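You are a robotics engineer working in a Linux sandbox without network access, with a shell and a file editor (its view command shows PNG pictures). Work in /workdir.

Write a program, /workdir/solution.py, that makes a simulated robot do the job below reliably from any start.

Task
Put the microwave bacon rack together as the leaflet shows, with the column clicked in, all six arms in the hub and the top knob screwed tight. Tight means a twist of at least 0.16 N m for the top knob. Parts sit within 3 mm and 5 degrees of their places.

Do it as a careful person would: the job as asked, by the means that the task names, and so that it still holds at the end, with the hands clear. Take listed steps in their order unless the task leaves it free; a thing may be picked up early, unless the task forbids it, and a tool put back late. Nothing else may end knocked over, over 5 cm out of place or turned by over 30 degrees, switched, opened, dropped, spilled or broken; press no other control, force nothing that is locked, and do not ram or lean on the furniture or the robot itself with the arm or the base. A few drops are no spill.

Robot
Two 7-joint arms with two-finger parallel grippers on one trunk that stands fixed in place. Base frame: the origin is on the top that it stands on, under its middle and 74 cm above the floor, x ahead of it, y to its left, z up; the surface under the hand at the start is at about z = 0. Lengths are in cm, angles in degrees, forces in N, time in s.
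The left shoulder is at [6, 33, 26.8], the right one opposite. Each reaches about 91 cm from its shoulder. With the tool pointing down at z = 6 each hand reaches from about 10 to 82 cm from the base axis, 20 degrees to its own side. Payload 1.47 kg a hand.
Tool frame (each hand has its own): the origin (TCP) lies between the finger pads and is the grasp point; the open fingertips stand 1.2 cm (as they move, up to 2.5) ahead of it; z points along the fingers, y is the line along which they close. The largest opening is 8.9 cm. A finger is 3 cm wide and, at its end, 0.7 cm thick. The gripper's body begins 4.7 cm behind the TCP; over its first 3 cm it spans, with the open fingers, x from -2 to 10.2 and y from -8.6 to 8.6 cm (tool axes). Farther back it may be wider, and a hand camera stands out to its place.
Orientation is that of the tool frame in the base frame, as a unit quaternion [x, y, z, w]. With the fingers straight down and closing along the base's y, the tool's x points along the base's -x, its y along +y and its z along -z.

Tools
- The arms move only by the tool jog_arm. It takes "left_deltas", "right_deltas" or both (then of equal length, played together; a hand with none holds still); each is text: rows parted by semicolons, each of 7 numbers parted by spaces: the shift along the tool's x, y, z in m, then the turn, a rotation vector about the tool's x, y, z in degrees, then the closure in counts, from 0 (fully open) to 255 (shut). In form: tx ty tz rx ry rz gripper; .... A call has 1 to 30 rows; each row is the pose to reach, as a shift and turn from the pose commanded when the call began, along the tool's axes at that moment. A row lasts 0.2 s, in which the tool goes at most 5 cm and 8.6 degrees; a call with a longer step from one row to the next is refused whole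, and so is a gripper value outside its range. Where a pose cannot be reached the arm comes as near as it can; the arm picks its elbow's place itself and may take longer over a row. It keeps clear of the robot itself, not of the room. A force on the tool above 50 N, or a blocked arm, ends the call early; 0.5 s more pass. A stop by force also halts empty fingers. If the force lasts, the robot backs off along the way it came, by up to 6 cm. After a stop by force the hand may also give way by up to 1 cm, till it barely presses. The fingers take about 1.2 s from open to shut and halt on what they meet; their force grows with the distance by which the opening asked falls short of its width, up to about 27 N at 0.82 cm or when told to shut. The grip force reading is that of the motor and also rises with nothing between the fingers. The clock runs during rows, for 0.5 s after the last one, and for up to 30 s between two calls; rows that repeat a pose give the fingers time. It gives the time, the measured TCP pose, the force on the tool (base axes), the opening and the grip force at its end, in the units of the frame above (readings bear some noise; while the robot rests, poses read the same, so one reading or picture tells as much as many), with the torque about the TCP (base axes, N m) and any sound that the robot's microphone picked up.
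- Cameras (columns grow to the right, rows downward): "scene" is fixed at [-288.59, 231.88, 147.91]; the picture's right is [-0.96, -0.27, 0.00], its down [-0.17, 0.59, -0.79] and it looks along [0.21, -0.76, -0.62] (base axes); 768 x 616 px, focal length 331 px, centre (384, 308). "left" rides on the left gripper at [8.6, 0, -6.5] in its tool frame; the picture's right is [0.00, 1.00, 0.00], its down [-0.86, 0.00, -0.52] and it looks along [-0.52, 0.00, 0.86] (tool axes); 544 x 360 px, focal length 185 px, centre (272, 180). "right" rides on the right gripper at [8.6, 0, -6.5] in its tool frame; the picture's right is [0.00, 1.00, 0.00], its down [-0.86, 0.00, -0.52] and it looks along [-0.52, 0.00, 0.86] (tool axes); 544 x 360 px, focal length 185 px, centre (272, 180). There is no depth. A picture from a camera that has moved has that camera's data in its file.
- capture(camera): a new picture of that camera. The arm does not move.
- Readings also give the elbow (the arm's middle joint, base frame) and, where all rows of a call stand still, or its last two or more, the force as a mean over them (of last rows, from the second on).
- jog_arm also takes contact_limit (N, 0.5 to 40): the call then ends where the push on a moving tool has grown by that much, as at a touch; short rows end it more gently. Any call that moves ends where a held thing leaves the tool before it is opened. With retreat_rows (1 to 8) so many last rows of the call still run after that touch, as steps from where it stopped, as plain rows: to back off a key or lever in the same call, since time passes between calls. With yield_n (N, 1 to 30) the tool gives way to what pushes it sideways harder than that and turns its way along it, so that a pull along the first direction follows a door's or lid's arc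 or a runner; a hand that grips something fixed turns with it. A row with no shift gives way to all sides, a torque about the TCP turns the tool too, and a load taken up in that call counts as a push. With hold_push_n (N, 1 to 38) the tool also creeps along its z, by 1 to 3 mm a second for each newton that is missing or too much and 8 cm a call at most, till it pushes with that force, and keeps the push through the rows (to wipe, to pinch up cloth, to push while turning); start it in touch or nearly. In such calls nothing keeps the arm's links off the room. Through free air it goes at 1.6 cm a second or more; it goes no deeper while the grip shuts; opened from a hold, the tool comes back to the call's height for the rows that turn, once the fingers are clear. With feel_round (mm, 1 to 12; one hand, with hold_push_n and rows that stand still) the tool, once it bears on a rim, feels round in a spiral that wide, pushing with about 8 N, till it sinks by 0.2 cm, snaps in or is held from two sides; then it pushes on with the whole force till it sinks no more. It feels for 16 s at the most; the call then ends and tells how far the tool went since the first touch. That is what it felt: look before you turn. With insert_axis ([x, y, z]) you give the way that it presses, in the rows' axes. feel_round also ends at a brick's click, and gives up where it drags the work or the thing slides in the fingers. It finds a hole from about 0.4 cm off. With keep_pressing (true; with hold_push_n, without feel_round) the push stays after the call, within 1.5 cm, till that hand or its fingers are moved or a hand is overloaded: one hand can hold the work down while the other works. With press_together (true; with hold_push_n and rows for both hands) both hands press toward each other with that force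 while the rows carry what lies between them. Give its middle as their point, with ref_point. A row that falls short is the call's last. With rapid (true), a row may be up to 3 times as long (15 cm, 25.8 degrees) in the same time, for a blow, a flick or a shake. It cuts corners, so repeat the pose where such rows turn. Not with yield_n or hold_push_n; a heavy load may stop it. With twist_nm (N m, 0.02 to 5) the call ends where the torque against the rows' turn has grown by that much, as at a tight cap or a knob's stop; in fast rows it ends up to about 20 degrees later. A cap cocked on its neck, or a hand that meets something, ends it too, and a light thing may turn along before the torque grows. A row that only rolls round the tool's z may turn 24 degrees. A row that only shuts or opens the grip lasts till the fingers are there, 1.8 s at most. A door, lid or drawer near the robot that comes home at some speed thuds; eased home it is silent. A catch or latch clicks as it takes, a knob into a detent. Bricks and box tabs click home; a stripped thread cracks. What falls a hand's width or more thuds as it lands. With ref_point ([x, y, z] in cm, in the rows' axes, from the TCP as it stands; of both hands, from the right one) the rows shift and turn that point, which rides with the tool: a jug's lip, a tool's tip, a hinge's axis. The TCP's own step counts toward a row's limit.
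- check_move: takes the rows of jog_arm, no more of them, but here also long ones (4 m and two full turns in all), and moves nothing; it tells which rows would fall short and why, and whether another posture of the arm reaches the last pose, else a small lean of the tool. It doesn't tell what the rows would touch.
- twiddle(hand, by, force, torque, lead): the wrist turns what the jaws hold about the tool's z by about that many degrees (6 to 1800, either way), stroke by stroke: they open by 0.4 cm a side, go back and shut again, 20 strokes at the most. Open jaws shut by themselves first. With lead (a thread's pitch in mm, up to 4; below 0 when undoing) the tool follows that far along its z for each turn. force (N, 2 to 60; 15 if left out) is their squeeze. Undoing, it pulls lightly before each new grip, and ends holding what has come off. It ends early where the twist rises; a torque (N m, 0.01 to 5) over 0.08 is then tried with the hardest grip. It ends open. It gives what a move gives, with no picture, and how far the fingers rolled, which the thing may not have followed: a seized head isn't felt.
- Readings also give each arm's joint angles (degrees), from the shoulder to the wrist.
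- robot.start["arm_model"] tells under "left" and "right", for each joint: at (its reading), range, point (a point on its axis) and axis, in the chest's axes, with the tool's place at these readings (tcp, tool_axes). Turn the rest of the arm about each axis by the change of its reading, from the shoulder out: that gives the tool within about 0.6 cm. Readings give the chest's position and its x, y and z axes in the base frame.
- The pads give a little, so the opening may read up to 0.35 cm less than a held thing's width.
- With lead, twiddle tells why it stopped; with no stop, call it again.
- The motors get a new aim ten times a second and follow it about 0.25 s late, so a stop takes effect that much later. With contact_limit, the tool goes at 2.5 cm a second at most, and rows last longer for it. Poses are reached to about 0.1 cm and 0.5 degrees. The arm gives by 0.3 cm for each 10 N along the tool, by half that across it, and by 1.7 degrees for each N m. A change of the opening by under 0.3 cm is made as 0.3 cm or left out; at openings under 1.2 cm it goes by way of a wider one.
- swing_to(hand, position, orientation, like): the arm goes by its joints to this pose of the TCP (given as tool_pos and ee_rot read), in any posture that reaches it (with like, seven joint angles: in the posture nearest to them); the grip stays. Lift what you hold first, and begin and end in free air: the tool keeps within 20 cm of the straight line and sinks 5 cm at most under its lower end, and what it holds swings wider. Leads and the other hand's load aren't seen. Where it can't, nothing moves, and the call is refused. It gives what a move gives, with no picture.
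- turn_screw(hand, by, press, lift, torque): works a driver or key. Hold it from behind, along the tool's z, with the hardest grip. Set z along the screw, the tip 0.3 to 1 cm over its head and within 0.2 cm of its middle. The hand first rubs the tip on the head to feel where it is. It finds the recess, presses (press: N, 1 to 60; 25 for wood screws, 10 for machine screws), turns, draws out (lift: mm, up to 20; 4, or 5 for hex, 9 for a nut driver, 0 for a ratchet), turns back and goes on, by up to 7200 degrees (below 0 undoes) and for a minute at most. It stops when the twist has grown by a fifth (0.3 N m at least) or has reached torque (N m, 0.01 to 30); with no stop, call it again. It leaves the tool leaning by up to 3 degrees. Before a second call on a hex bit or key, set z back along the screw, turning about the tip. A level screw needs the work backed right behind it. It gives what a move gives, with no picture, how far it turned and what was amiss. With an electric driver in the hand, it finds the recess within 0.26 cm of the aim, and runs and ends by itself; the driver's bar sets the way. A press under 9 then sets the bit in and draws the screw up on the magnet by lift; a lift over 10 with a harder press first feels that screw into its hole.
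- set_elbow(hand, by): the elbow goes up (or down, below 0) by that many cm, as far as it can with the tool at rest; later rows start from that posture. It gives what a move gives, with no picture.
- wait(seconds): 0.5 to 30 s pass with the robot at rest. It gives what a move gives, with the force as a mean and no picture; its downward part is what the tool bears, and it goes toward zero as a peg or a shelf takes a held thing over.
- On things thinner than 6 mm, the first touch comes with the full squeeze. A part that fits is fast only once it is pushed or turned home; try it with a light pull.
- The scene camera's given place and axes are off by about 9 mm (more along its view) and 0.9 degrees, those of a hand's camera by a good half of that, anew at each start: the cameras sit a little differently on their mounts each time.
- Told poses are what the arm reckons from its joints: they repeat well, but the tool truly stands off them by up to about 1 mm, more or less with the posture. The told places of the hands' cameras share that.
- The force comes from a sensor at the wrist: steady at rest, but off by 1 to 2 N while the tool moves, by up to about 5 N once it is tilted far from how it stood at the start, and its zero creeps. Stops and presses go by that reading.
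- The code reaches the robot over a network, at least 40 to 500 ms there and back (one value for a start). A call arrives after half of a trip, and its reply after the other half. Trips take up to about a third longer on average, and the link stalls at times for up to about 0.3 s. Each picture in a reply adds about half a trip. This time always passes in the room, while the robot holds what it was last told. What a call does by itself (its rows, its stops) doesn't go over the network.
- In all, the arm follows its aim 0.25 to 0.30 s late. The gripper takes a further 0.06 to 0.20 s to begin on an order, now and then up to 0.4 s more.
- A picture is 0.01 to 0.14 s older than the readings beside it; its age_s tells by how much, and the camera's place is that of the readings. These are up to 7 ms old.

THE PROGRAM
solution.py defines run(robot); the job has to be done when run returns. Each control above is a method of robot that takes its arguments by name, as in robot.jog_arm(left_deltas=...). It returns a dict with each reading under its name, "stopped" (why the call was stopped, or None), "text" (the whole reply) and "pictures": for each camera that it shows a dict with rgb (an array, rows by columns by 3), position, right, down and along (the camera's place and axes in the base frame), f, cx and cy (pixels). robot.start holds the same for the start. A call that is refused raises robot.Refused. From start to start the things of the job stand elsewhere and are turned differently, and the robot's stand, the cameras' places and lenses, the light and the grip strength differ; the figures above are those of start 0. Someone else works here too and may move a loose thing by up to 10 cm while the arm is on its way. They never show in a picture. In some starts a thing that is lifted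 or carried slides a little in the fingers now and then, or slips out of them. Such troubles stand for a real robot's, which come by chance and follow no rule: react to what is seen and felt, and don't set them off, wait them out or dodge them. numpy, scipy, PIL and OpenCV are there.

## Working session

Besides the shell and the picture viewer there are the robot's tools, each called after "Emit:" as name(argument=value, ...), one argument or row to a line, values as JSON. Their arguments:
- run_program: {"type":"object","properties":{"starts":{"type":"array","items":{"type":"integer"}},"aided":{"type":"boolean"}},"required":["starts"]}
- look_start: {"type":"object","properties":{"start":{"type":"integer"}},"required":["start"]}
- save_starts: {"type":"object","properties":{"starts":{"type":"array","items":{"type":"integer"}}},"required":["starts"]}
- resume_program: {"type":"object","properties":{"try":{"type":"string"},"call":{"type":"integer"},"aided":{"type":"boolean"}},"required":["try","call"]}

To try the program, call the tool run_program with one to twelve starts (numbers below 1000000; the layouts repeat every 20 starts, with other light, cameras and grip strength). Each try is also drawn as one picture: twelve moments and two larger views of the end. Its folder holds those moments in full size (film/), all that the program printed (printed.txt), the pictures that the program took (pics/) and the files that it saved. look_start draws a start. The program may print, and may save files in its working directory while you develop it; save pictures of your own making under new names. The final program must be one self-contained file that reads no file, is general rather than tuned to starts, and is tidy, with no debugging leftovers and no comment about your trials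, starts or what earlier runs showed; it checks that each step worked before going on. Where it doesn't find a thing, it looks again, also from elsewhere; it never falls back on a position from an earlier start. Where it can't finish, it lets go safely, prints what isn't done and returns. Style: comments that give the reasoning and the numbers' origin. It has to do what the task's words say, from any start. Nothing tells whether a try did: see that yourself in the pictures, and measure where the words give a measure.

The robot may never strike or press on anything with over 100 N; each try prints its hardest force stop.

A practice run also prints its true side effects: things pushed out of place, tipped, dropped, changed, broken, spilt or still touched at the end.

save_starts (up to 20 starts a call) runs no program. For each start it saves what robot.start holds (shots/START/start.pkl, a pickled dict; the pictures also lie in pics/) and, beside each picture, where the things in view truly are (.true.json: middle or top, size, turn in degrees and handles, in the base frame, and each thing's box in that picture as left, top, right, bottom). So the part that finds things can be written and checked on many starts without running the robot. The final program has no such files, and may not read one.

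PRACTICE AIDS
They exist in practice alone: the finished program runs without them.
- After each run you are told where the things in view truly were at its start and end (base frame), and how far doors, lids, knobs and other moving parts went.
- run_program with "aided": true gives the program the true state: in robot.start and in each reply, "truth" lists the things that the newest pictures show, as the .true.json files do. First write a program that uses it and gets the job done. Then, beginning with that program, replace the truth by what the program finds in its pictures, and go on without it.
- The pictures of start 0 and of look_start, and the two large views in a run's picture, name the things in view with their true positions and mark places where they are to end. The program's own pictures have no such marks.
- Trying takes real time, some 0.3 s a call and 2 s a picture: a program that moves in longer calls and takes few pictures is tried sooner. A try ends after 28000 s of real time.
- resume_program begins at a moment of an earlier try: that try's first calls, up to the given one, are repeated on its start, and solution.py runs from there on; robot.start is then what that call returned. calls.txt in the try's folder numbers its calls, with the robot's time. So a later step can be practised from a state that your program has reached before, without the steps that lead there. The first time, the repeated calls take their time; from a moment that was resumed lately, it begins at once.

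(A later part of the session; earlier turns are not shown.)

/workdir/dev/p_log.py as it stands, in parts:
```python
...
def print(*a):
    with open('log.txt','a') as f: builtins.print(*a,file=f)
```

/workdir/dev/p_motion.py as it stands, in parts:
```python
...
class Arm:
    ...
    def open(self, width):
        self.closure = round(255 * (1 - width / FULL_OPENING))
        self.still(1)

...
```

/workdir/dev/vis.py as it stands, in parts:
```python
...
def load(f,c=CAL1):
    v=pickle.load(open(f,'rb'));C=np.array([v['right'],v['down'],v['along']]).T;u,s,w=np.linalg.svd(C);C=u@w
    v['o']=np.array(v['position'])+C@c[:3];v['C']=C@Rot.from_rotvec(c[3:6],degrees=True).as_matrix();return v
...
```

Emit:
run_program(
  starts=[10,11,12,13,14,15,16,18,19],
  aided=true,
)

```text
start 10: the program ran to its end; ended at 554 s after 397 calls; force stops 0; side effects: none; picture: runs/020_start10/film.png
truly, at the start (base frame, cm): drip dish middle [23.6, 21.2, 1.5], turned -8.0 degrees; round grate middle [31.1, 53.7, 1.7], turned -90.0 degrees; rack hub middle [25.5, 39.7, 2.2], turned -90.0 degrees; rack arm middle [36.5, -20.5, 2.1], turned -96.0 degrees; rack arm middle [32.5, -20.0, 2.1], turned -96.0 degrees; rack arm middle [28.6, -19.6, 2.1], turned -96.0 degrees; rack arm middle [24.6, -19.2, 2.1], turned -96.0 degrees; rack arm middle [20.6, -18.8, 2.1], turned -96.0 degrees; rack arm middle [16.6, -18.3, 2.1], turned -96.0 degrees; splatter shield middle [28.1, -5.2, 2.5], turned -96.0 degrees; rack column middle [36.0, 39.0, 10.4], turned -90.0 degrees; bacon rack leaflet middle [54.6, 20.8, 13.3], turned -91.0 degrees; second bacon rack tray middle [27.6, -9.8, 1.0], turned -96.0 degrees
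truly, at the end (base frame, cm): drip dish middle [23.7, 21.2, 1.5], turned -8.0 degrees; round grate middle [23.7, 21.1, 2.0], turned -159.0 degrees; rack hub middle [23.7, 21.2, 15.8], turned -130.0 degrees; rack arm middle [20.5, 17.4, 16.0], turned -130.0 degrees; rack arm middle [26.8, 25.0, 16.0], turned 50.0 degrees; rack arm middle [25.4, 16.6, 16.0], turned -70.0 degrees; rack arm middle [22.0, 25.8, 16.0], turned 110.0 degrees; rack arm middle [28.5, 20.3, 16.0], turned -10.0 degrees; rack arm middle [18.8, 22.1, 16.0], turned 170.0 degrees; splatter shield middle [23.7, 21.1, 17.6], turned -70.0 degrees; rack column middle [23.7, 21.2, 10.8], turned -128.0 degrees; top knob middle [23.7, 21.2, 21.1], turned 160.0 degrees; bacon rack leaflet middle [54.6, 20.8, 13.3], turned -91.0 degrees; first bacon rack tray middle [27.5, 48.4, 1.3], turned -90.0 degrees; second bacon rack tray middle [27.6, -9.8, 1.0], turned -96.0 degrees

start 11: the program ran to its end; ended at 491 s after 379 calls; force stops 0; side effects: none; picture: runs/020_start11/film.png
truly, at the start (base frame, cm): drip dish middle [23.6, 18.5, 1.5], turned -104.0 degrees; round grate middle [31.3, 53.3, 1.6], turned -90.0 degrees; rack hub middle [25.6, 39.3, 2.2], turned -90.0 degrees; rack arm middle [37.0, -23.9, 2.1], turned -92.0 degrees; rack arm middle [33.0, -23.8, 2.1], turned -92.0 degrees; rack arm middle [29.0, -23.7, 2.1], turned -92.0 degrees; rack arm middle [25.0, -23.5, 2.1], turned -92.0 degrees; splatter shield middle [27.5, -9.3, 2.5], turned -92.0 degrees; rack column middle [36.1, 38.5, 10.4], turned -90.0 degrees; second bacon rack tray middle [27.4, -13.9, 1.0], turned -92.0 degrees; bacon rack leaflet middle [54.6, 23.7, 13.3], turned -89.0 degrees
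truly, at the end (base frame, cm): drip dish middle [23.7, 18.4, 1.5], turned -104.0 degrees; round grate middle [23.7, 18.4, 2.0], turned -165.0 degrees; rack hub middle [23.7, 18.4, 15.8], turned -165.0 degrees; rack arm middle [18.9, 17.2, 16.0], turned -165.0 degrees; rack arm middle [28.5, 19.7, 16.0], turned 15.0 degrees; rack arm middle [22.4, 13.7, 16.0], turned -105.0 degrees; rack arm middle [25.0, 23.2, 16.0], turned 75.0 degrees; rack arm middle [27.1, 14.9, 16.0], turned -45.0 degrees; rack arm middle [20.2, 21.9, 16.0], turned 135.0 degrees; splatter shield middle [23.7, 18.4, 17.6], turned -69.0 degrees; rack column middle [23.7, 18.4, 10.8], turned -104.0 degrees; top knob middle [23.7, 18.4, 21.1], turned 153.0 degrees; bacon rack leaflet middle [54.6, 23.7, 13.3], turned -89.0 degrees; first bacon rack tray middle [27.6, 48.1, 1.3], turned -90.0 degrees

start 12: the program ran to its end; ended at 545 s after 389 calls; force stops 0; side effects: none; picture: runs/020_start12/film.png
truly, at the start (base frame, cm): drip dish middle [23.8, 18.9, 1.5], turned 162.0 degrees; round grate middle [29.9, 53.1, 1.6], turned -87.0 degrees; rack hub middle [25.1, 38.8, 2.2], turned -87.0 degrees; rack arm middle [37.5, -19.7, 2.1], turned -80.0 degrees; rack arm middle [33.6, -20.4, 2.1], turned -80.0 degrees; rack arm middle [29.6, -21.1, 2.1], turned -80.0 degrees; rack arm middle [25.7, -21.8, 2.1], turned -80.0 degrees; rack arm middle [21.8, -22.4, 2.1], turned -80.0 degrees; splatter shield middle [25.2, -7.3, 2.5], turned -80.0 degrees; rack column middle [35.7, 38.7, 10.4], turned -87.0 degrees; top knob middle [17.5, 45.2, 1.8], turned -87.0 degrees; bacon rack leaflet middle [53.8, 21.3, 13.3], turned -91.0 degrees; second bacon rack tray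 middle [26.0, -11.9, 1.0], turned -80.0 degrees
truly, at the end (base frame, cm): drip dish middle [23.9, 18.8, 1.5], turned 162.0 degrees; round grate middle [23.8, 18.8, 2.0], turned -169.0 degrees; rack hub middle [23.9, 18.8, 15.8], turned -138.0 degrees; rack arm middle [20.2, 15.5, 16.0], turned -138.0 degrees; rack arm middle [27.6, 22.1, 16.0], turned 42.0 degrees; rack arm middle [25.0, 14.0, 16.0], turned -78.0 degrees; rack arm middle [22.8, 23.6, 16.0], turned 102.0 degrees; rack arm middle [28.6, 17.3, 16.0], turned -18.0 degrees; rack arm middle [19.2, 20.3, 16.0], turned 162.0 degrees; splatter shield middle [23.9, 18.9, 17.6], turned -54.0 degrees; rack column middle [23.9, 18.8, 10.8], turned -138.0 degrees; top knob middle [23.9, 18.8, 21.1], turned 163.0 degrees; bacon rack leaflet middle [53.8, 21.3, 13.3], turned -91.0 degrees; first bacon rack tray middle [26.6, 47.7, 1.3], turned -87.0 degrees; second bacon rack tray middle [26.0, -11.9, 1.0], turned -80.0 degrees

start 13: the program ran to its end; ended at 632 s after 386 calls; force stops 0; side effects: none; picture: runs/020_start13/film.png
truly, at the start (base frame, cm): drip dish middle [37.6, 19.6, 1.5], turned -87.0 degrees; round grate middle [35.8, 52.6, 1.6], turned -92.0 degrees; rack hub middle [29.8, 38.7, 2.2], turned -92.0 degrees; rack arm middle [42.0, -20.7, 2.1], turned -91.0 degrees; rack arm middle [38.0, -20.6, 2.1], turned -91.0 degrees; rack arm middle [34.0, -20.6, 2.1], turned -91.0 degrees; rack arm middle [30.0, -20.5, 2.1], turned -91.0 degrees; rack arm middle [26.0, -20.5, 2.1], turned -91.0 degrees; rack arm middle [22.0, -20.4, 2.1], turned -91.0 degrees; splatter shield middle [32.2, -6.2, 2.5], turned -91.0 degrees; rack column middle [40.3, 37.7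, 10.4], turned -92.0 degrees; top knob middle [22.8, 45.7, 1.8], turned -92.0 degrees; second bacon rack tray middle [32.1, -10.8, 1.0], turned -91.0 degrees; bacon rack leaflet middle [60.8, 20.0, 13.3], turned -87.0 degrees
truly, at the end (base frame, cm): drip dish middle [37.7, 19.6, 1.5], turned -87.0 degrees; round grate middle [37.8, 19.5, 2.0], turned -147.0 degrees; rack hub middle [37.7, 19.6, 15.8], turned -149.0 degrees; rack arm middle [33.5, 17.0, 16.0], turned -149.0 degrees; rack arm middle [42.0, 22.1, 16.0], turned 31.0 degrees; rack arm middle [37.9, 14.6, 16.0], turned -89.0 degrees; rack arm middle [37.6, 24.5, 16.0], turned 91.0 degrees; rack arm middle [42.1, 17.2, 16.0], turned -29.0 degrees; rack arm middle [33.4, 22.0, 16.0], turned 151.0 degrees; splatter shield middle [37.8, 19.5, 17.6], turned -58.0 degrees; rack column middle [37.7, 19.6, 10.8], turned -87.0 degrees; top knob middle [37.7, 19.6, 21.1], turned -179.0 degrees; bacon rack leaflet middle [60.8, 20.0, 13.3], turned -87.0 degrees; first bacon rack tray middle [32.0, 47.4, 1.3], turned -92.0 degrees; second bacon rack tray middle [32.1, -10.8, 1.0], turned -91.0 degrees

start 14: the program ran to its end; ended at 503 s after 383 calls; force stops 0; side effects: none; picture: runs/020_start14/film.png
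truly, at the start (base frame, cm): drip dish middle [29.6, 19.3, 1.5], turned 159.0 degrees; round grate middle [35.8, 53.3, 1.6], turned -88.0 degrees; rack hub middle [30.7, 39.1, 2.2], turned -88.0 degrees; rack arm middle [44.2, -21.6, 2.1], turned -88.0 degrees; rack arm middle [40.2, -21.8, 2.1], turned -88.0 degrees; rack arm middle [36.2, -21.9, 2.1], turned -88.0 degrees; rack arm middle [32.2, -22.1, 2.1], turned -88.0 degrees; rack arm middle [28.2, -22.3, 2.1], turned -88.0 degrees; splatter shield middle [33.6, -7.7, 2.5], turned -88.0 degrees; rack column middle [41.2, 38.7, 10.4], turned -88.0 degrees; bacon rack leaflet middle [58.7, 26.3, 13.3], turned -85.0 degrees; second bacon rack tray middle [33.8, -12.3, 1.0], turned -88.0 degrees; first bacon rack tray middle [32.4, 48.0, 1.3], turned -88.0 degrees
truly, at the end (base frame, cm): drip dish middle [29.7, 19.3, 1.5], turned 159.0 degrees; round grate middle [29.7, 19.2, 2.0], turned -171.0 degrees; rack hub middle [29.7, 19.3, 15.8], turned -146.0 degrees; rack arm middle [25.6, 16.5, 16.0], turned -146.0 degrees; rack arm middle [33.8, 22.0, 16.0], turned 34.0 degrees; rack arm middle [30.0, 14.4, 16.0], turned -86.0 degrees; rack arm middle [29.4, 24.2, 16.0], turned 94.0 degrees; rack arm middle [34.1, 17.1, 16.0], turned -26.0 degrees; rack arm middle [25.3, 21.5, 16.0], turned 154.0 degrees; splatter shield middle [29.7, 19.3, 17.6], turned -63.0 degrees; rack column middle [29.7, 19.3, 10.8], turned -142.0 degrees; top knob middle [29.7, 19.3, 21.1], turned 177.0 degrees; bacon rack leaflet middle [58.7, 26.3, 13.3], turned -85.0 degrees; first bacon rack tray middle [32.4, 47.9, 1.3], turned -88.0 degrees

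start 15: the program ran to its end; ended at 605 s after 396 calls; force stops 0; side effects: none; picture: runs/020_start15/film.png
truly, at the start (base frame, cm): drip dish middle [29.0, 9.5, 1.5], turned -84.0 degrees; round grate middle [36.1, 43.7, 1.7], turned -90.0 degrees; rack hub middle [30.5, 29.7, 2.2], turned -90.0 degrees; rack arm middle [43.0, -27.3, 2.1], turned -80.0 degrees; rack arm middle [39.0, -28.0, 2.1], turned -80.0 degrees; rack arm middle [35.1, -28.7, 2.1], turned -80.0 degrees; rack arm middle [31.1, -29.4, 2.1], turned -80.0 degrees; rack arm middle [27.2, -30.0, 2.1], turned -80.0 degrees; rack arm middle [23.3, -30.7, 2.1], turned -80.0 degrees; splatter shield middle [30.6, -14.9, 2.5], turned -80.0 degrees; rack column middle [41.0, 29.0, 10.4], turned -90.0 degrees; top knob middle [23.3, 36.5, 1.8], turned -90.0 degrees; bacon rack leaflet middle [61.4, 12.9, 13.3], turned -89.0 degrees; second bacon rack tray middle [31.4, -19.5, 1.0], turned -80.0 degrees; first bacon rack tray middle [32.5, 38.5, 1.3], turned -90.0 degrees
truly, at the end (base frame, cm): drip dish middle [29.1, 9.4, 1.5], turned -84.0 degrees; round grate middle [29.2, 9.5, 2.0], turned -143.0 degrees; rack hub middle [29.1, 9.5, 15.8], turned -144.0 degrees; rack arm middle [25.1, 6.6, 16.0], turned -144.0 degrees; rack arm middle [33.0, 12.4, 16.0], turned 36.0 degrees; rack arm middle [29.6, 4.6, 16.0], turned -84.0 degrees; rack arm middle [28.5, 14.4, 16.0], turned 96.0 degrees; rack arm middle [33.6, 7.5, 16.0], turned -24.0 degrees; rack arm middle [24.5, 11.4, 16.0], turned 156.0 degrees; splatter shield middle [29.1, 9.5, 17.6], turned -63.0 degrees; rack column middle [29.1, 9.4, 10.8], turned -144.0 degrees; top knob middle [29.1, 9.4, 21.1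], turned -175.0 degrees; bacon rack leaflet middle [61.4, 12.9, 13.3], turned -89.0 degrees; first bacon rack tray middle [32.4, 38.5, 1.3], turned -90.0 degrees; second bacon rack tray middle [31.4, -19.5, 1.0], turned -80.0 degrees

start 16: the program ran to its end; ended at 624 s after 379 calls; force stops 0; side effects: none; picture: runs/020_start16/film.png
truly, at the start (base frame, cm): drip dish middle [26.8, 24.9, 1.5], turned 157.0 degrees; round grate middle [36.1, 58.7, 1.7], turned -90.0 degrees; rack hub middle [30.5, 44.7, 2.2], turned -90.0 degrees; rack arm middle [41.9, -14.2, 2.1], turned -85.0 degrees; rack arm middle [37.9, -14.5, 2.1], turned -85.0 degrees; rack arm middle [33.9, -14.9, 2.1], turned -85.0 degrees; rack arm middle [29.9, -15.2, 2.1], turned -85.0 degrees; rack arm middle [26.0, -15.5, 2.1], turned -85.0 degrees; splatter shield middle [30.7, -0.8, 2.5], turned -85.0 degrees; rack column middle [41.0, 44.0, 10.4], turned -90.0 degrees; top knob middle [23.3, 51.5, 1.8], turned -90.0 degrees; second bacon rack tray middle [31.1, -5.4, 1.0], turned -85.0 degrees; bacon rack leaflet middle [58.8, 29.5, 13.3], turned -96.0 degrees; first bacon rack tray middle [32.5, 53.5, 1.3], turned -90.0 degrees
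truly, at the end (base frame, cm): drip dish middle [26.9, 24.9, 1.5], turned 157.0 degrees; round grate middle [26.9, 24.8, 2.0], turned -143.0 degrees; rack hub middle [27.0, 24.9, 15.8], turned -145.0 degrees; rack arm middle [22.9, 22.1, 16.0], turned -145.0 degrees; rack arm middle [31.0, 27.7, 16.0], turned 35.0 degrees; rack arm middle [27.4, 20.0, 16.0], turned -85.0 degrees; rack arm middle [26.5, 29.8, 16.0], turned 95.0 degrees; rack arm middle [31.4, 22.8, 16.0], turned -25.0 degrees; rack arm middle [22.5, 27.0, 16.0], turned 155.0 degrees; splatter shield middle [26.9, 24.9, 17.6], turned -52.0 degrees; rack column middle [26.9, 24.9, 10.8], turned -83.0 degrees; top knob middle [26.9, 24.9, 21.1], turned 175.0 degrees; bacon rack leaflet middle [58.8, 29.5, 13.3], turned -96.0 degrees; first bacon rack tray middle [32.5, 53.5, 1.3], turned -90.0 degrees; second bacon rack tray middle [31.1, -5.4, 1.0], turned -85.0 degrees

start 18: the program ran to its end; ended at 495 s after 377 calls; force stops 0; side effects: none; picture: runs/020_start18/film.png
truly, at the start (base frame, cm): drip dish middle [30.6, 24.5, 1.5], turned -56.0 degrees; round grate middle [36.1, 58.7, 1.7], turned -90.0 degrees; rack hub middle [30.5, 44.7, 2.2], turned -90.0 degrees; rack arm middle [42.3, -20.0, 2.1], turned -99.0 degrees; rack arm middle [38.3, -19.4, 2.1], turned -99.0 degrees; rack arm middle [34.4, -18.8, 2.1], turned -99.0 degrees; rack arm middle [30.4, -18.1, 2.1], turned -99.0 degrees; rack arm middle [26.5, -17.5, 2.1], turned -99.0 degrees; rack arm middle [22.5, -16.8, 2.1], turned -99.0 degrees; splatter shield middle [34.7, -4.3, 2.5], turned -99.0 degrees; rack column middle [41.0, 44.0, 10.4], turned -90.0 degrees; top knob middle [23.3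, 51.5, 1.8], turned -90.0 degrees; second bacon rack tray middle [33.9, -8.9, 1.0], turned -99.0 degrees; bacon rack leaflet middle [58.8, 32.5, 13.3], turned -89.0 degrees
truly, at the end (base frame, cm): drip dish middle [30.7, 24.5, 1.5], turned -56.0 degrees; round grate middle [30.7, 24.5, 2.0], turned -146.0 degrees; rack hub middle [30.7, 24.5, 15.8], turned -118.0 degrees; rack arm middle [28.4, 20.1, 16.0], turned -118.0 degrees; rack arm middle [33.0, 28.8, 16.0], turned 62.0 degrees; rack arm middle [33.3, 20.3, 16.0], turned -58.0 degrees; rack arm middle [28.1, 28.7, 16.0], turned 122.0 degrees; rack arm middle [35.6, 24.6, 16.0], turned 2.0 degrees; rack arm middle [25.8, 24.3, 16.0], turned -178.0 degrees; splatter shield middle [30.7, 24.5, 17.6], turned -66.0 degrees; rack column middle [30.7, 24.5, 10.8], turned -116.0 degrees; top knob middle [30.7, 24.5, 21.1], turned 177.0 degrees; bacon rack leaflet middle [58.8, 32.5, 13.3], turned -89.0 degrees; first bacon rack tray middle [32.4, 53.5, 1.3], turned -90.0 degrees

start 19: the program ran to its end; ended at 532 s after 388 calls; force stops 0; side effects: none; picture: runs/020_start19/film.png
truly, at the start (base frame, cm): drip dish middle [22.4, 18.1, 1.5], turned 79.0 degrees; round grate middle [31.8, 52.4, 1.6], turned -94.0 degrees; rack hub middle [25.3, 38.8, 2.2], turned -94.0 degrees; rack arm middle [36.5, -19.7, 2.1], turned -91.0 degrees; rack arm middle [32.5, -19.7, 2.1], turned -91.0 degrees; rack arm middle [28.5, -19.6, 2.1], turned -91.0 degrees; rack arm middle [24.5, -19.6, 2.1], turned -91.0 degrees; rack arm middle [20.5, -19.5, 2.1], turned -91.0 degrees; splatter shield middle [26.6, -5.3, 2.5], turned -91.0 degrees; rack column middle [35.7, 37.3, 10.4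], turned -94.0 degrees; bacon rack leaflet middle [54.7, 19.2, 13.3], turned -91.0 degrees; second bacon rack tray middle [26.6, -9.9, 1.0], turned -91.0 degrees
truly, at the end (base frame, cm): drip dish middle [22.5, 18.0, 1.5], turned 79.0 degrees; round grate middle [22.5, 18.0, 2.0], turned -162.0 degrees; rack hub middle [22.5, 18.1, 15.8], turned -159.0 degrees; rack arm middle [17.9, 16.3, 16.0], turned -159.0 degrees; rack arm middle [27.1, 19.9, 16.0], turned 21.0 degrees; rack arm middle [21.8, 13.2, 16.0], turned -99.0 degrees; rack arm middle [23.2, 22.9, 16.0], turned 81.0 degrees; rack arm middle [26.4, 15.0, 16.0], turned -39.0 degrees; rack arm middle [18.6, 21.1, 16.0], turned 141.0 degrees; splatter shield middle [22.5, 18.1, 17.6], turned -72.0 degrees; top knob middle [22.5, 18.0, 21.1], turned 150.0 degrees; bacon rack leaflet middle [54.7, 19.2, 13.3], turned -91.0 degrees; second bacon rack tray middle [26.6, -9.9, 1.0], turned -91.0 degrees; first bacon rack tray middle [27.8, 47.4, 1.3], turned -94.0 degrees
```

```bash
cd /workdir; grep -E "SLIP|SHORT|MOVED|TROUBLE|feel|push" runs/020_start*/log.txt | sed 's/runs.020_start//; s/.log.txt//' | cut -c1-130
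```

```text
10:SLIP arm2_carry [-0.02 -0.02  0.21] 3 -0.17718833140011725 1.0
10:SLIP arm2_held1 [-0.02 -0.07 -0.01] 3 0.0 1.0
12:    SHORT [23.93 18.79 22.54] [23.81 18.79 22.1 ] psi 131.5 F [ 0.3  0.3 -0.4] Tz 0.0 w 3.21 q [ 37 -52   0 158   1  74 -11] ['
13:    SHORT [37.71 19.55 22.74] [37.7  19.58 22.27] psi -177.4 F [ 0.1 -0.5  0. ] Tz 0.0 w 3.21 q [ 22 -24   1 141   1  63  25] [
14:SLIP grate_carry [-0.03 -0.04  0.05] 0 -5.815270161910377 4.64
14:SLIP column_held1 [0.03 0.02 0.29] 0 0.004886156766957583 1.41
14:    SHORT [29.71 19.21 23.  ] [29.65 19.22 22.58] psi 128.6 F [-0.2  0.2 -0.4] Tz -0.01 w 3.19 q [ 29 -40   1 151   1  69 -22] 
14:SLIP arm1_carry [ 0.06 -0.05  0.21] 3 0.29765683092801964 1.01
14:SLIP arm1_held1 [-0.06 -0.02  0.02] 3 0.0 1.01
14:SLIP arm2_carry [-0.01 -0.01  0.32] 4 0.12669144002597932 1.01
14:SLIP arm2_held1 [ 0.01 -0.06 -0.  ] 4 0.0 1.01
15:    SHORT [29.    9.5  22.65] [29.02  9.43 22.24] psi 126.0 F [-0.2 -0.6 -0.1] Tz 0.0 w 3.19 q [ 43 -28   2 144   1  63 -10] ['
15:SLIP hub_carry [-0.07 -0.03  0.01] 0 4.9119162129968 2.73
15:SLIP arm3_carry [0.1  0.04 0.31] 4 -0.18322207473994467 0.99
15:SLIP arm3_held1 [-0.01 -0.08 -0.01] 4 -0.10861625575293488 0.99
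15:SLIP arm4_held1 [-0.02 -0.01  0.22] 3 0.08299779274685193 0.99
15:SLIP arm2_stuck [0.14 0.   0.24] 3 -0.6919962718359614 0.99
15:    push 1.38 [32.18  8.14 20.46] psi -23.3 F [0.6 0.  4.8] Tz -0.01 w 0.99 q [  63  -21  -18  141   -8   59 -153] ['clock: 341
15:    feel -0.21 [32.22  8.19 18.87] psi -22.4 F [-0.1 -0.2  1.5] Tz 0.0 w 0.99 q [  62  -20  -18  144   -8   55 -153] ['clock: 3
15:SLIP knob_carry [0.01 0.   0.25] 0 0.15275095446324372 3.13
16:SLIP grate_carry [ 0.06 -0.04 -0.16] 0 0.1234968505950178 4.59
16:SLIP arm5_carry [ 0.06 -0.18 -0.01] 0 -0.04079613319592568 0.99
18:SLIP arm5_held1 [0.17 0.01 0.05] 0 0.2922496418710807 0.99
19:    SHORT [22.45 18.07 22.66] [22.44 18.05 22.25] psi 109.0 F [-0.5  0.1 -0.2] Tz -0.01 w 3.19 q [ 42 -53   0 159   0  75 -29] 
```

```bash
cd /workdir; python - <<'EOF'
import pickle,glob
for d in sorted(glob.glob('runs/01[789]*')+glob.glob('runs/020*')):
  o=[];last=None
  for f in sorted(glob.glob(d+'/*.pkl')):
    v=pickle.load(open(f,'rb'));T={t['name']:t for t in v['truth']}
    if 'rack hub' in T and T['rack hub']['centre'][2]<16.2 and T['rack hub']['centre'][2]>15 and 'rack column' in T:
        e=(int((T['rack hub']['yaw']-T['rack column']['yaw']+30)%60-30),T['rack hub']['tilt'])
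        if e!=last: o.append('%s:%d/%d'%(v['name'].replace('arm','a'),*e))
        last=e
  print(d[9:],' '.join(o))
EOF
```

```text
start0 hub_in:0/0 a0_in:1/1 a0_done:1/0 a1_in:1/2 a1_done:1/0 a4_in:1/1 a4_done:1/0 a2_in:1/2 a2_done:1/0 a5_in:1/2 a5_done:1/0
start2 hub_in:0/0 a0_in:1/2 a0_done:1/1 a3_in:1/3 a3_done:1/0 a4_in:1/1 a4_done:1/0 a5_in:1/1 a5_done:1/0
start3 hub_in:0/0 a0_in:0/3 a0_done:0/0 a3_in:-1/1 a3_done:-1/0 a1_in:0/1 a1_done:0/0 a4_stuck:2/1 a4_in:3/0 a2_in:3/2 a2_done:2/0 a5_in:2/2 a5_done:2/0
start4 hub_in:0/0 a0_in:1/3 a0_done:1/1 a3_in:0/2 a3_done:0/0 a1_in:-1/0 a2_in:-2/3 a2_done:-2/0 a5_in:-2/2 a5_done:-2/0
start5 hub_in:0/0 a0_in:0/3 a0_done:0/1 a3_in:0/3 a3_done:1/0 a1_in:0/3 a1_done:0/0 a2_in:0/2 a2_done:0/0 a5_in:0/2 a5_done:0/0
start6 hub_in:0/1 hub_done:0/0 a0_in:0/3 a0_done:0/0 a3_in:0/3 a3_done:0/0 a1_in:1/2 a1_done:1/0 a4_in:0/3 a4_done:0/0 a2_in:0/3 a2_done:0/0
start7 hub_in:0/0 a0_in:0/1 a0_done:0/0 a3_in:1/3 a3_done:0/0 a1_in:0/3 a1_done:0/0 a4_in:-2/2 a4_done:-2/0 a2_in:-2/2 a2_done:-1/0 a5_in:-1/1 a5_done:-2/0
start8 hub_in:0/0 a0_in:1/2 a0_done:1/0 a3_in:1/3 a3_done:0/0 a1_in:-1/1 a1_done:-1/0 a4_in:-1/3 a4_done:-1/0 a2_in:-3/1 a2_done:-3/0 a5_in:-2/2 a5_done:-2/0
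start17 hub_in:0/0 a0_in:0/3 a0_done:0/0 a1_in:0/3 a1_done:0/0 a4_in:-1/2 a4_done:-1/0 a2_in:-1/3 a2_done:-1/0 a5_in:-1/1 a5_done:-1/0
start9 hub_stuck:-1/1 hub_in:-1/3 hub_done:0/0 a0_in:-1/3 a0_done:-1/0 a3_in:-1/3 a3_done:0/0 a1_in:-2/2 a1_done:-2/0 a4_in:-3/1 a4_done:-3/0 a2_in:-4/1 a2_done:-4/0 a5_in:-3/0
start10 hub_in:0/0 a0_in:0/3 a0_done:0/0 a3_in:0/3 a3_done:-1/0 a1_in:-2/0 a4_in:-2/1 a4_done:-2/0 a2_in:-2/3 a2_done:-2/0 a5_in:-2/1 a5_done:-2/0
start11 hub_in:0/0 a0_in:0/3 a0_done:0/0 a3_in:-1/2 a3_done:-1/0 a1_in:-1/3 a1_done:-1/0 a4_in:-2/2 a4_done:-2/0 a2_in:-1/3 a2_done:-1/0 a5_in:-1/1 a5_done:-1/0
start12 hub_in:-1/0 a0_in:-1/1 a0_done:-1/0 a3_in:0/0 a3_done:-1/0 a1_in:0/1 a1_done:0/0 a4_in:0/2 a4_done:0/0 a5_in:1/1 a5_done:1/0 end:0/0
start13 hub_in:0/0 a0_in:1/3 a0_done:0/0 a3_in:-1/1 a3_done:-1/0 a1_in:-1/2 a1_done:-1/0 a4_in:-2/2 a4_done:-2/0 a2_in:-2/1 a2_done:-2/0
start14 hub_in:-1/1 hub_done:-1/0 a0_in:-2/3 a0_done:-2/0 a3_in:-2/1 a3_done:-2/0 a1_in:-1/3 a1_done:-1/0 a4_in:-4/1 a4_done:-4/0 a2_in:-4/2 a2_done:-3/0 a5_in:-5/1 a5_done:-5/0 end:-4/0
start15 hub_in:1/0 a0_in:1/2 a0_done:1/0 a3_in:1/1 a3_done:1/0 a1_in:1/3 a1_done:1/0 a4_in:1/3 a4_done:1/0 a2_stuck:0/1 a2_in:0/3 a2_done:0/0
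start16 hub_in:0/0 a0_in:0/3 a0_done:0/0 a3_in:0/1 a3_done:0/0 a1_in:0/1 a1_done:0/0 a4_in:-2/1 a4_done:-2/0 a2_in:-3/1 a2_done:-3/0 a5_in:-2/1 a5_done:-2/0
start18 hub_in:1/0 a0_in:2/2 a0_done:2/0 a3_in:0/1 a3_done:-1/0 a1_in:-1/3 a1_done:-1/0 a4_in:-2/0 a2_in:-2/2 a2_done:-2/0 a5_in:-2/2 a5_done:-2/0
start19 hub_in:0/0 a0_in:1/2 a0_done:1/0 a3_in:1/3 a3_done:1/0 a1_in:2/3 a1_done:2/0 a2_in:3/1 a2_done:3/0 end:2/0
```

```bash
cd /workdir; ls; ls dev; cat dev/p_motion.py; cat dev/p_log.py
```

```text
dev
pics
runs
shots
solution.py
start0
ba.py
base.py
e1.py
e10.py
e11.py
e12.py
e2.py
e3.py
e4.py
e5.py
e6.py
e7.py
e8.py
e9.py
geo.py
kin.py
lay.py
lay2.py
m.py
m0.png
m1.png
m2.png
m3.png
mont.py
o.png
o2.png
p_log.py
p_motion.py
st1.py
t1.py
top.py
vis.py
import math

import cv2
import numpy as np
from scipy.optimize import least_squares
from scipy.spatial.transform import Rotation

UP = np.array([0.0, 0.0, 1.0])
FULL_OPENING = 8.88


class Trouble(Exception):
    """A step did not work; the text says what was seen or felt."""


def turn(vector):
    """Rotation matrix of a rotation vector in degrees."""
    return cv2.Rodrigues(np.radians(np.asarray(vector, float)))[0]


def turn_vector(matrix):
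    return Rotation.from_matrix(matrix).as_rotvec(degrees=True)


def pose(place=(0, 0, 0), rotation=np.eye(3)):
    frame = np.eye(4)
    frame[:3, :3], frame[:3, 3] = rotation, place
    return frame


def upright(place, yaw=0.0):
    return pose(place, turn(UP * yaw))


def shifted(frame, by):
    return pose(frame[:3, 3] + by, frame[:3, :3])


def at_height(frame, z):
    return shifted(frame, UP * (z - frame[2, 3]))


def apply(frame, points):
    return np.asarray(points) @ frame[:3, :3].T + frame[:3, 3]


inverse = np.linalg.inv


def yaw_of(frame):
    return math.degrees(math.atan2(frame[1, 0] - frame[0, 1], frame[0, 0] + frame[1, 1]))


def wrap(angle, period=360.0):
    return (angle + period / 2) % period - period / 2


def hand_down(place, heading, pitch=0.0):
    """Fingers down, leaning forward by the pitch; the camera, behind them, looks along the heading."""
    return pose(place, turn(UP * heading) @ turn([0, -pitch, 0]) @ np.diag([-1.0, 1.0, -1.0]))


def heading_of(tool):
    return math.degrees(math.atan2(-tool[0, 1], tool[1, 1]))


class Arm:
    def __init__(self, robot, side):
        self.robot, self.side = robot, side
        start = robot.start
        model = start["arm_model"][side]
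        chest = pose(start["chest position"], np.array(start["chest axes"]).T)
        self.home = np.array(model["at"], float)
        self.limits = np.array(model["range"], float)
        self.pivots = apply(chest, model["point"])
        self.axes = np.array(model["axis"]) @ chest[:3, :3].T
        self.axes /= np.linalg.norm(self.axes, axis=1)[:, None]
        self.home_tool = chest @ pose(model["tcp"], np.array(model["tool_axes"]).T)
        self.note(start)
        self.closure = 0

    def note(self, reply):
        def reading(name):
            return np.array(reply[f"{self.side}_{name}"], float)
        self.tool = pose(reading("tool_pos"), Rotation.from_quat(reading("ee_rot")).as_matrix())
        self.force, self.torque = reading("contact_force"), reading("ft_torque")
        self.joints, self.width = reading("joint angles"), float(reading("width"))
        self.stopped, self.text = reply.get("stopped"), reply.get("text", "")

    def forward(self, joints):
        frame, pivots, axes = np.eye(4), [], []
        for pivot, axis, angle in zip(self.pivots, self.axes, joints - self.home):
            pivots.append(apply(frame, pivot))
            axes.append(frame[:3, :3] @ axis)
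            rotation = turn(axis * angle)
            frame = frame @ pose(pivot - rotation @ pivot, rotation)
        return frame @ self.home_tool, np.array(pivots), np.array(axes)

    def bearing(self, place):
        return math.degrees(math.atan2(*(place[:2] - self.pivots[0, :2])[::-1]))

    def solve(self, tool, lean):
        """Joint angles for a tool pose with the elbow `lean` cm beside the arm's upright plane."""
        bearing = self.bearing(tool[:3, 3] - 24.7 * tool[:3, 2])
        beside = turn(UP * bearing)[:, 1]
        joints = np.array([-bearing, -12, 0, 125, 0, 60, wrap(heading_of(tool) - bearing - 180)])
        for _ in range(80):
            now, pivots, axes = self.forward(joints)
            error = np.r_[(tool - now)[:3, 3] / 30, np.radians(turn_vector(tool[:3, :3] @ now[:3, :3].T)),
                          (lean - (pivots[3] - pivots[0]) @ beside) / 30]
            if np.abs(error).max() < 2e-4:
                if abs(wrap(joints[2])) > 90:
                    joints[:3] = joints[0] + 180, -joints[1], joints[2] + 180
                joints[[0, 2, 6]] = wrap(joints[[0, 2, 6]])
                return joints
            elbow = np.cross(axes, pivots[3] - pivots) @ beside * (np.arange(7) < 3)
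            jacobian = np.c_[np.cross(axes, now[:3, 3] - pivots) / 30, axes, elbow / 30].T
            step = np.linalg.solve(jacobian.T @ jacobian + 1e-3 * np.eye(7), jacobian.T @ error)
            joints += np.degrees(step * min(1, 0.3 / np.abs(step).max()))
        return None

    def posture(self, tool):
        """The most upright posture that leaves every joint, above all the wrist's roll, some room."""
        best, most = None, 0
        for lean in (0, 4, -4, 8, -8, 12, -12, 16, -16):
            joints = self.solve(tool, lean)
            if joints is not None:
                room = np.minimum(joints - self.limits[:, 0], self.limits[:, 1] - joints)
                room = min(room[6] - 8, room.min())
                if room > 8:
                    return joints
                if room > most:
                    best, most = joints, room
        return best

    def swing(self, joints, tool=None):
        tool = self.forward(np.array(joints, float))[0] if tool is None else tool
        self.note(self.robot.swing_to(hand=self.side, position=tool[:3, 3].tolist(),
                                      orientation=Rotation.from_matrix(tool[:3, :3]).as_quat().tolist(),
                                      like=[float(angle) for angle in joints]))

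    def send(self, steps, **options):
        rows = "; ".join(" ".join(f"{v:.5f}" for v in (*shift / 100, *spin)) + f" {self.closure}"
                         for shift, spin in steps)
        self.note(self.robot.jog_arm(**{self.side + "_deltas": rows}, **options))

    def move(self, goal, step=4.5, spin=8.0, rest=1, **options):
        while True:
            change = inverse(self.tool) @ goal
            shift, angles = change[:3, 3], turn_vector(change[:3, :3])
            count = max(1, math.ceil(np.linalg.norm(shift) / step), math.ceil(np.linalg.norm(angles) / spin))
            parts = [min(1, k / count) for k in range(1, count + rest + 1)]
            self.send([(shift * part, angles * part) for part in parts[:30]], **options)
            if count <= 30 or self.stopped:
                return

    def miss(self, goal):
        return np.linalg.norm((goal - self.tool)[:3, 3])

    def settle(self, goal, within=0.04):
        for _ in range(4):
            self.move(goal)
            if self.miss(goal) < within:
                break

    def roll(self, angle, step=23.0, **options):
        count = math.ceil(abs(angle) / step)
        self.send([(np.zeros(3), UP * angle * k / count) for k in range(1, count + 1)], **options)

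    def unload(self):
        self.send([(-self.tool[2, :3] * -0.033 * max(0, self.force[2]), np.zeros(3))] * 2)

    def still(self, rows, **options):
        self.send([(np.zeros(3), np.zeros(3))] * rows, **options)

    def open(self, width):
        self.closure = round(255 * (1 - width / FULL_OPENING))
        self.still(1)

    def shut(self):
        self.open(0)
import pickle
np.set_printoptions(precision=2,suppress=True,linewidth=170)
SHOTS=[]
def dump(name,arm,r,**extra):
    c=dict(r['pictures'][arm.side]);c['rgb']=np.array(c['rgb'])
    c.update(name=name,tool=arm.tool.copy(),width=arm.width,truth=r.get('truth'),joints=arm.joints.copy(),**extra)
    n='%03d_%s'%(len(SHOTS),name);SHOTS.append(n);pickle.dump(c,open(n+'.pkl','wb'));return c
def brief(a,tag=''):
    t=a.text.split('\n');ex=[l for l in t if not l.startswith(('left','right','chest'))]
    print('   ',tag,a.tool[:3,3],'psi %.1f'%heading_of(a.tool),'F',a.force,'Tz',a.torque[2],'w',a.width,'q',a.joints.round().astype(int),ex)
import builtins
def print(*a):
    with open('log.txt','a') as f: builtins.print(*a,file=f)
```

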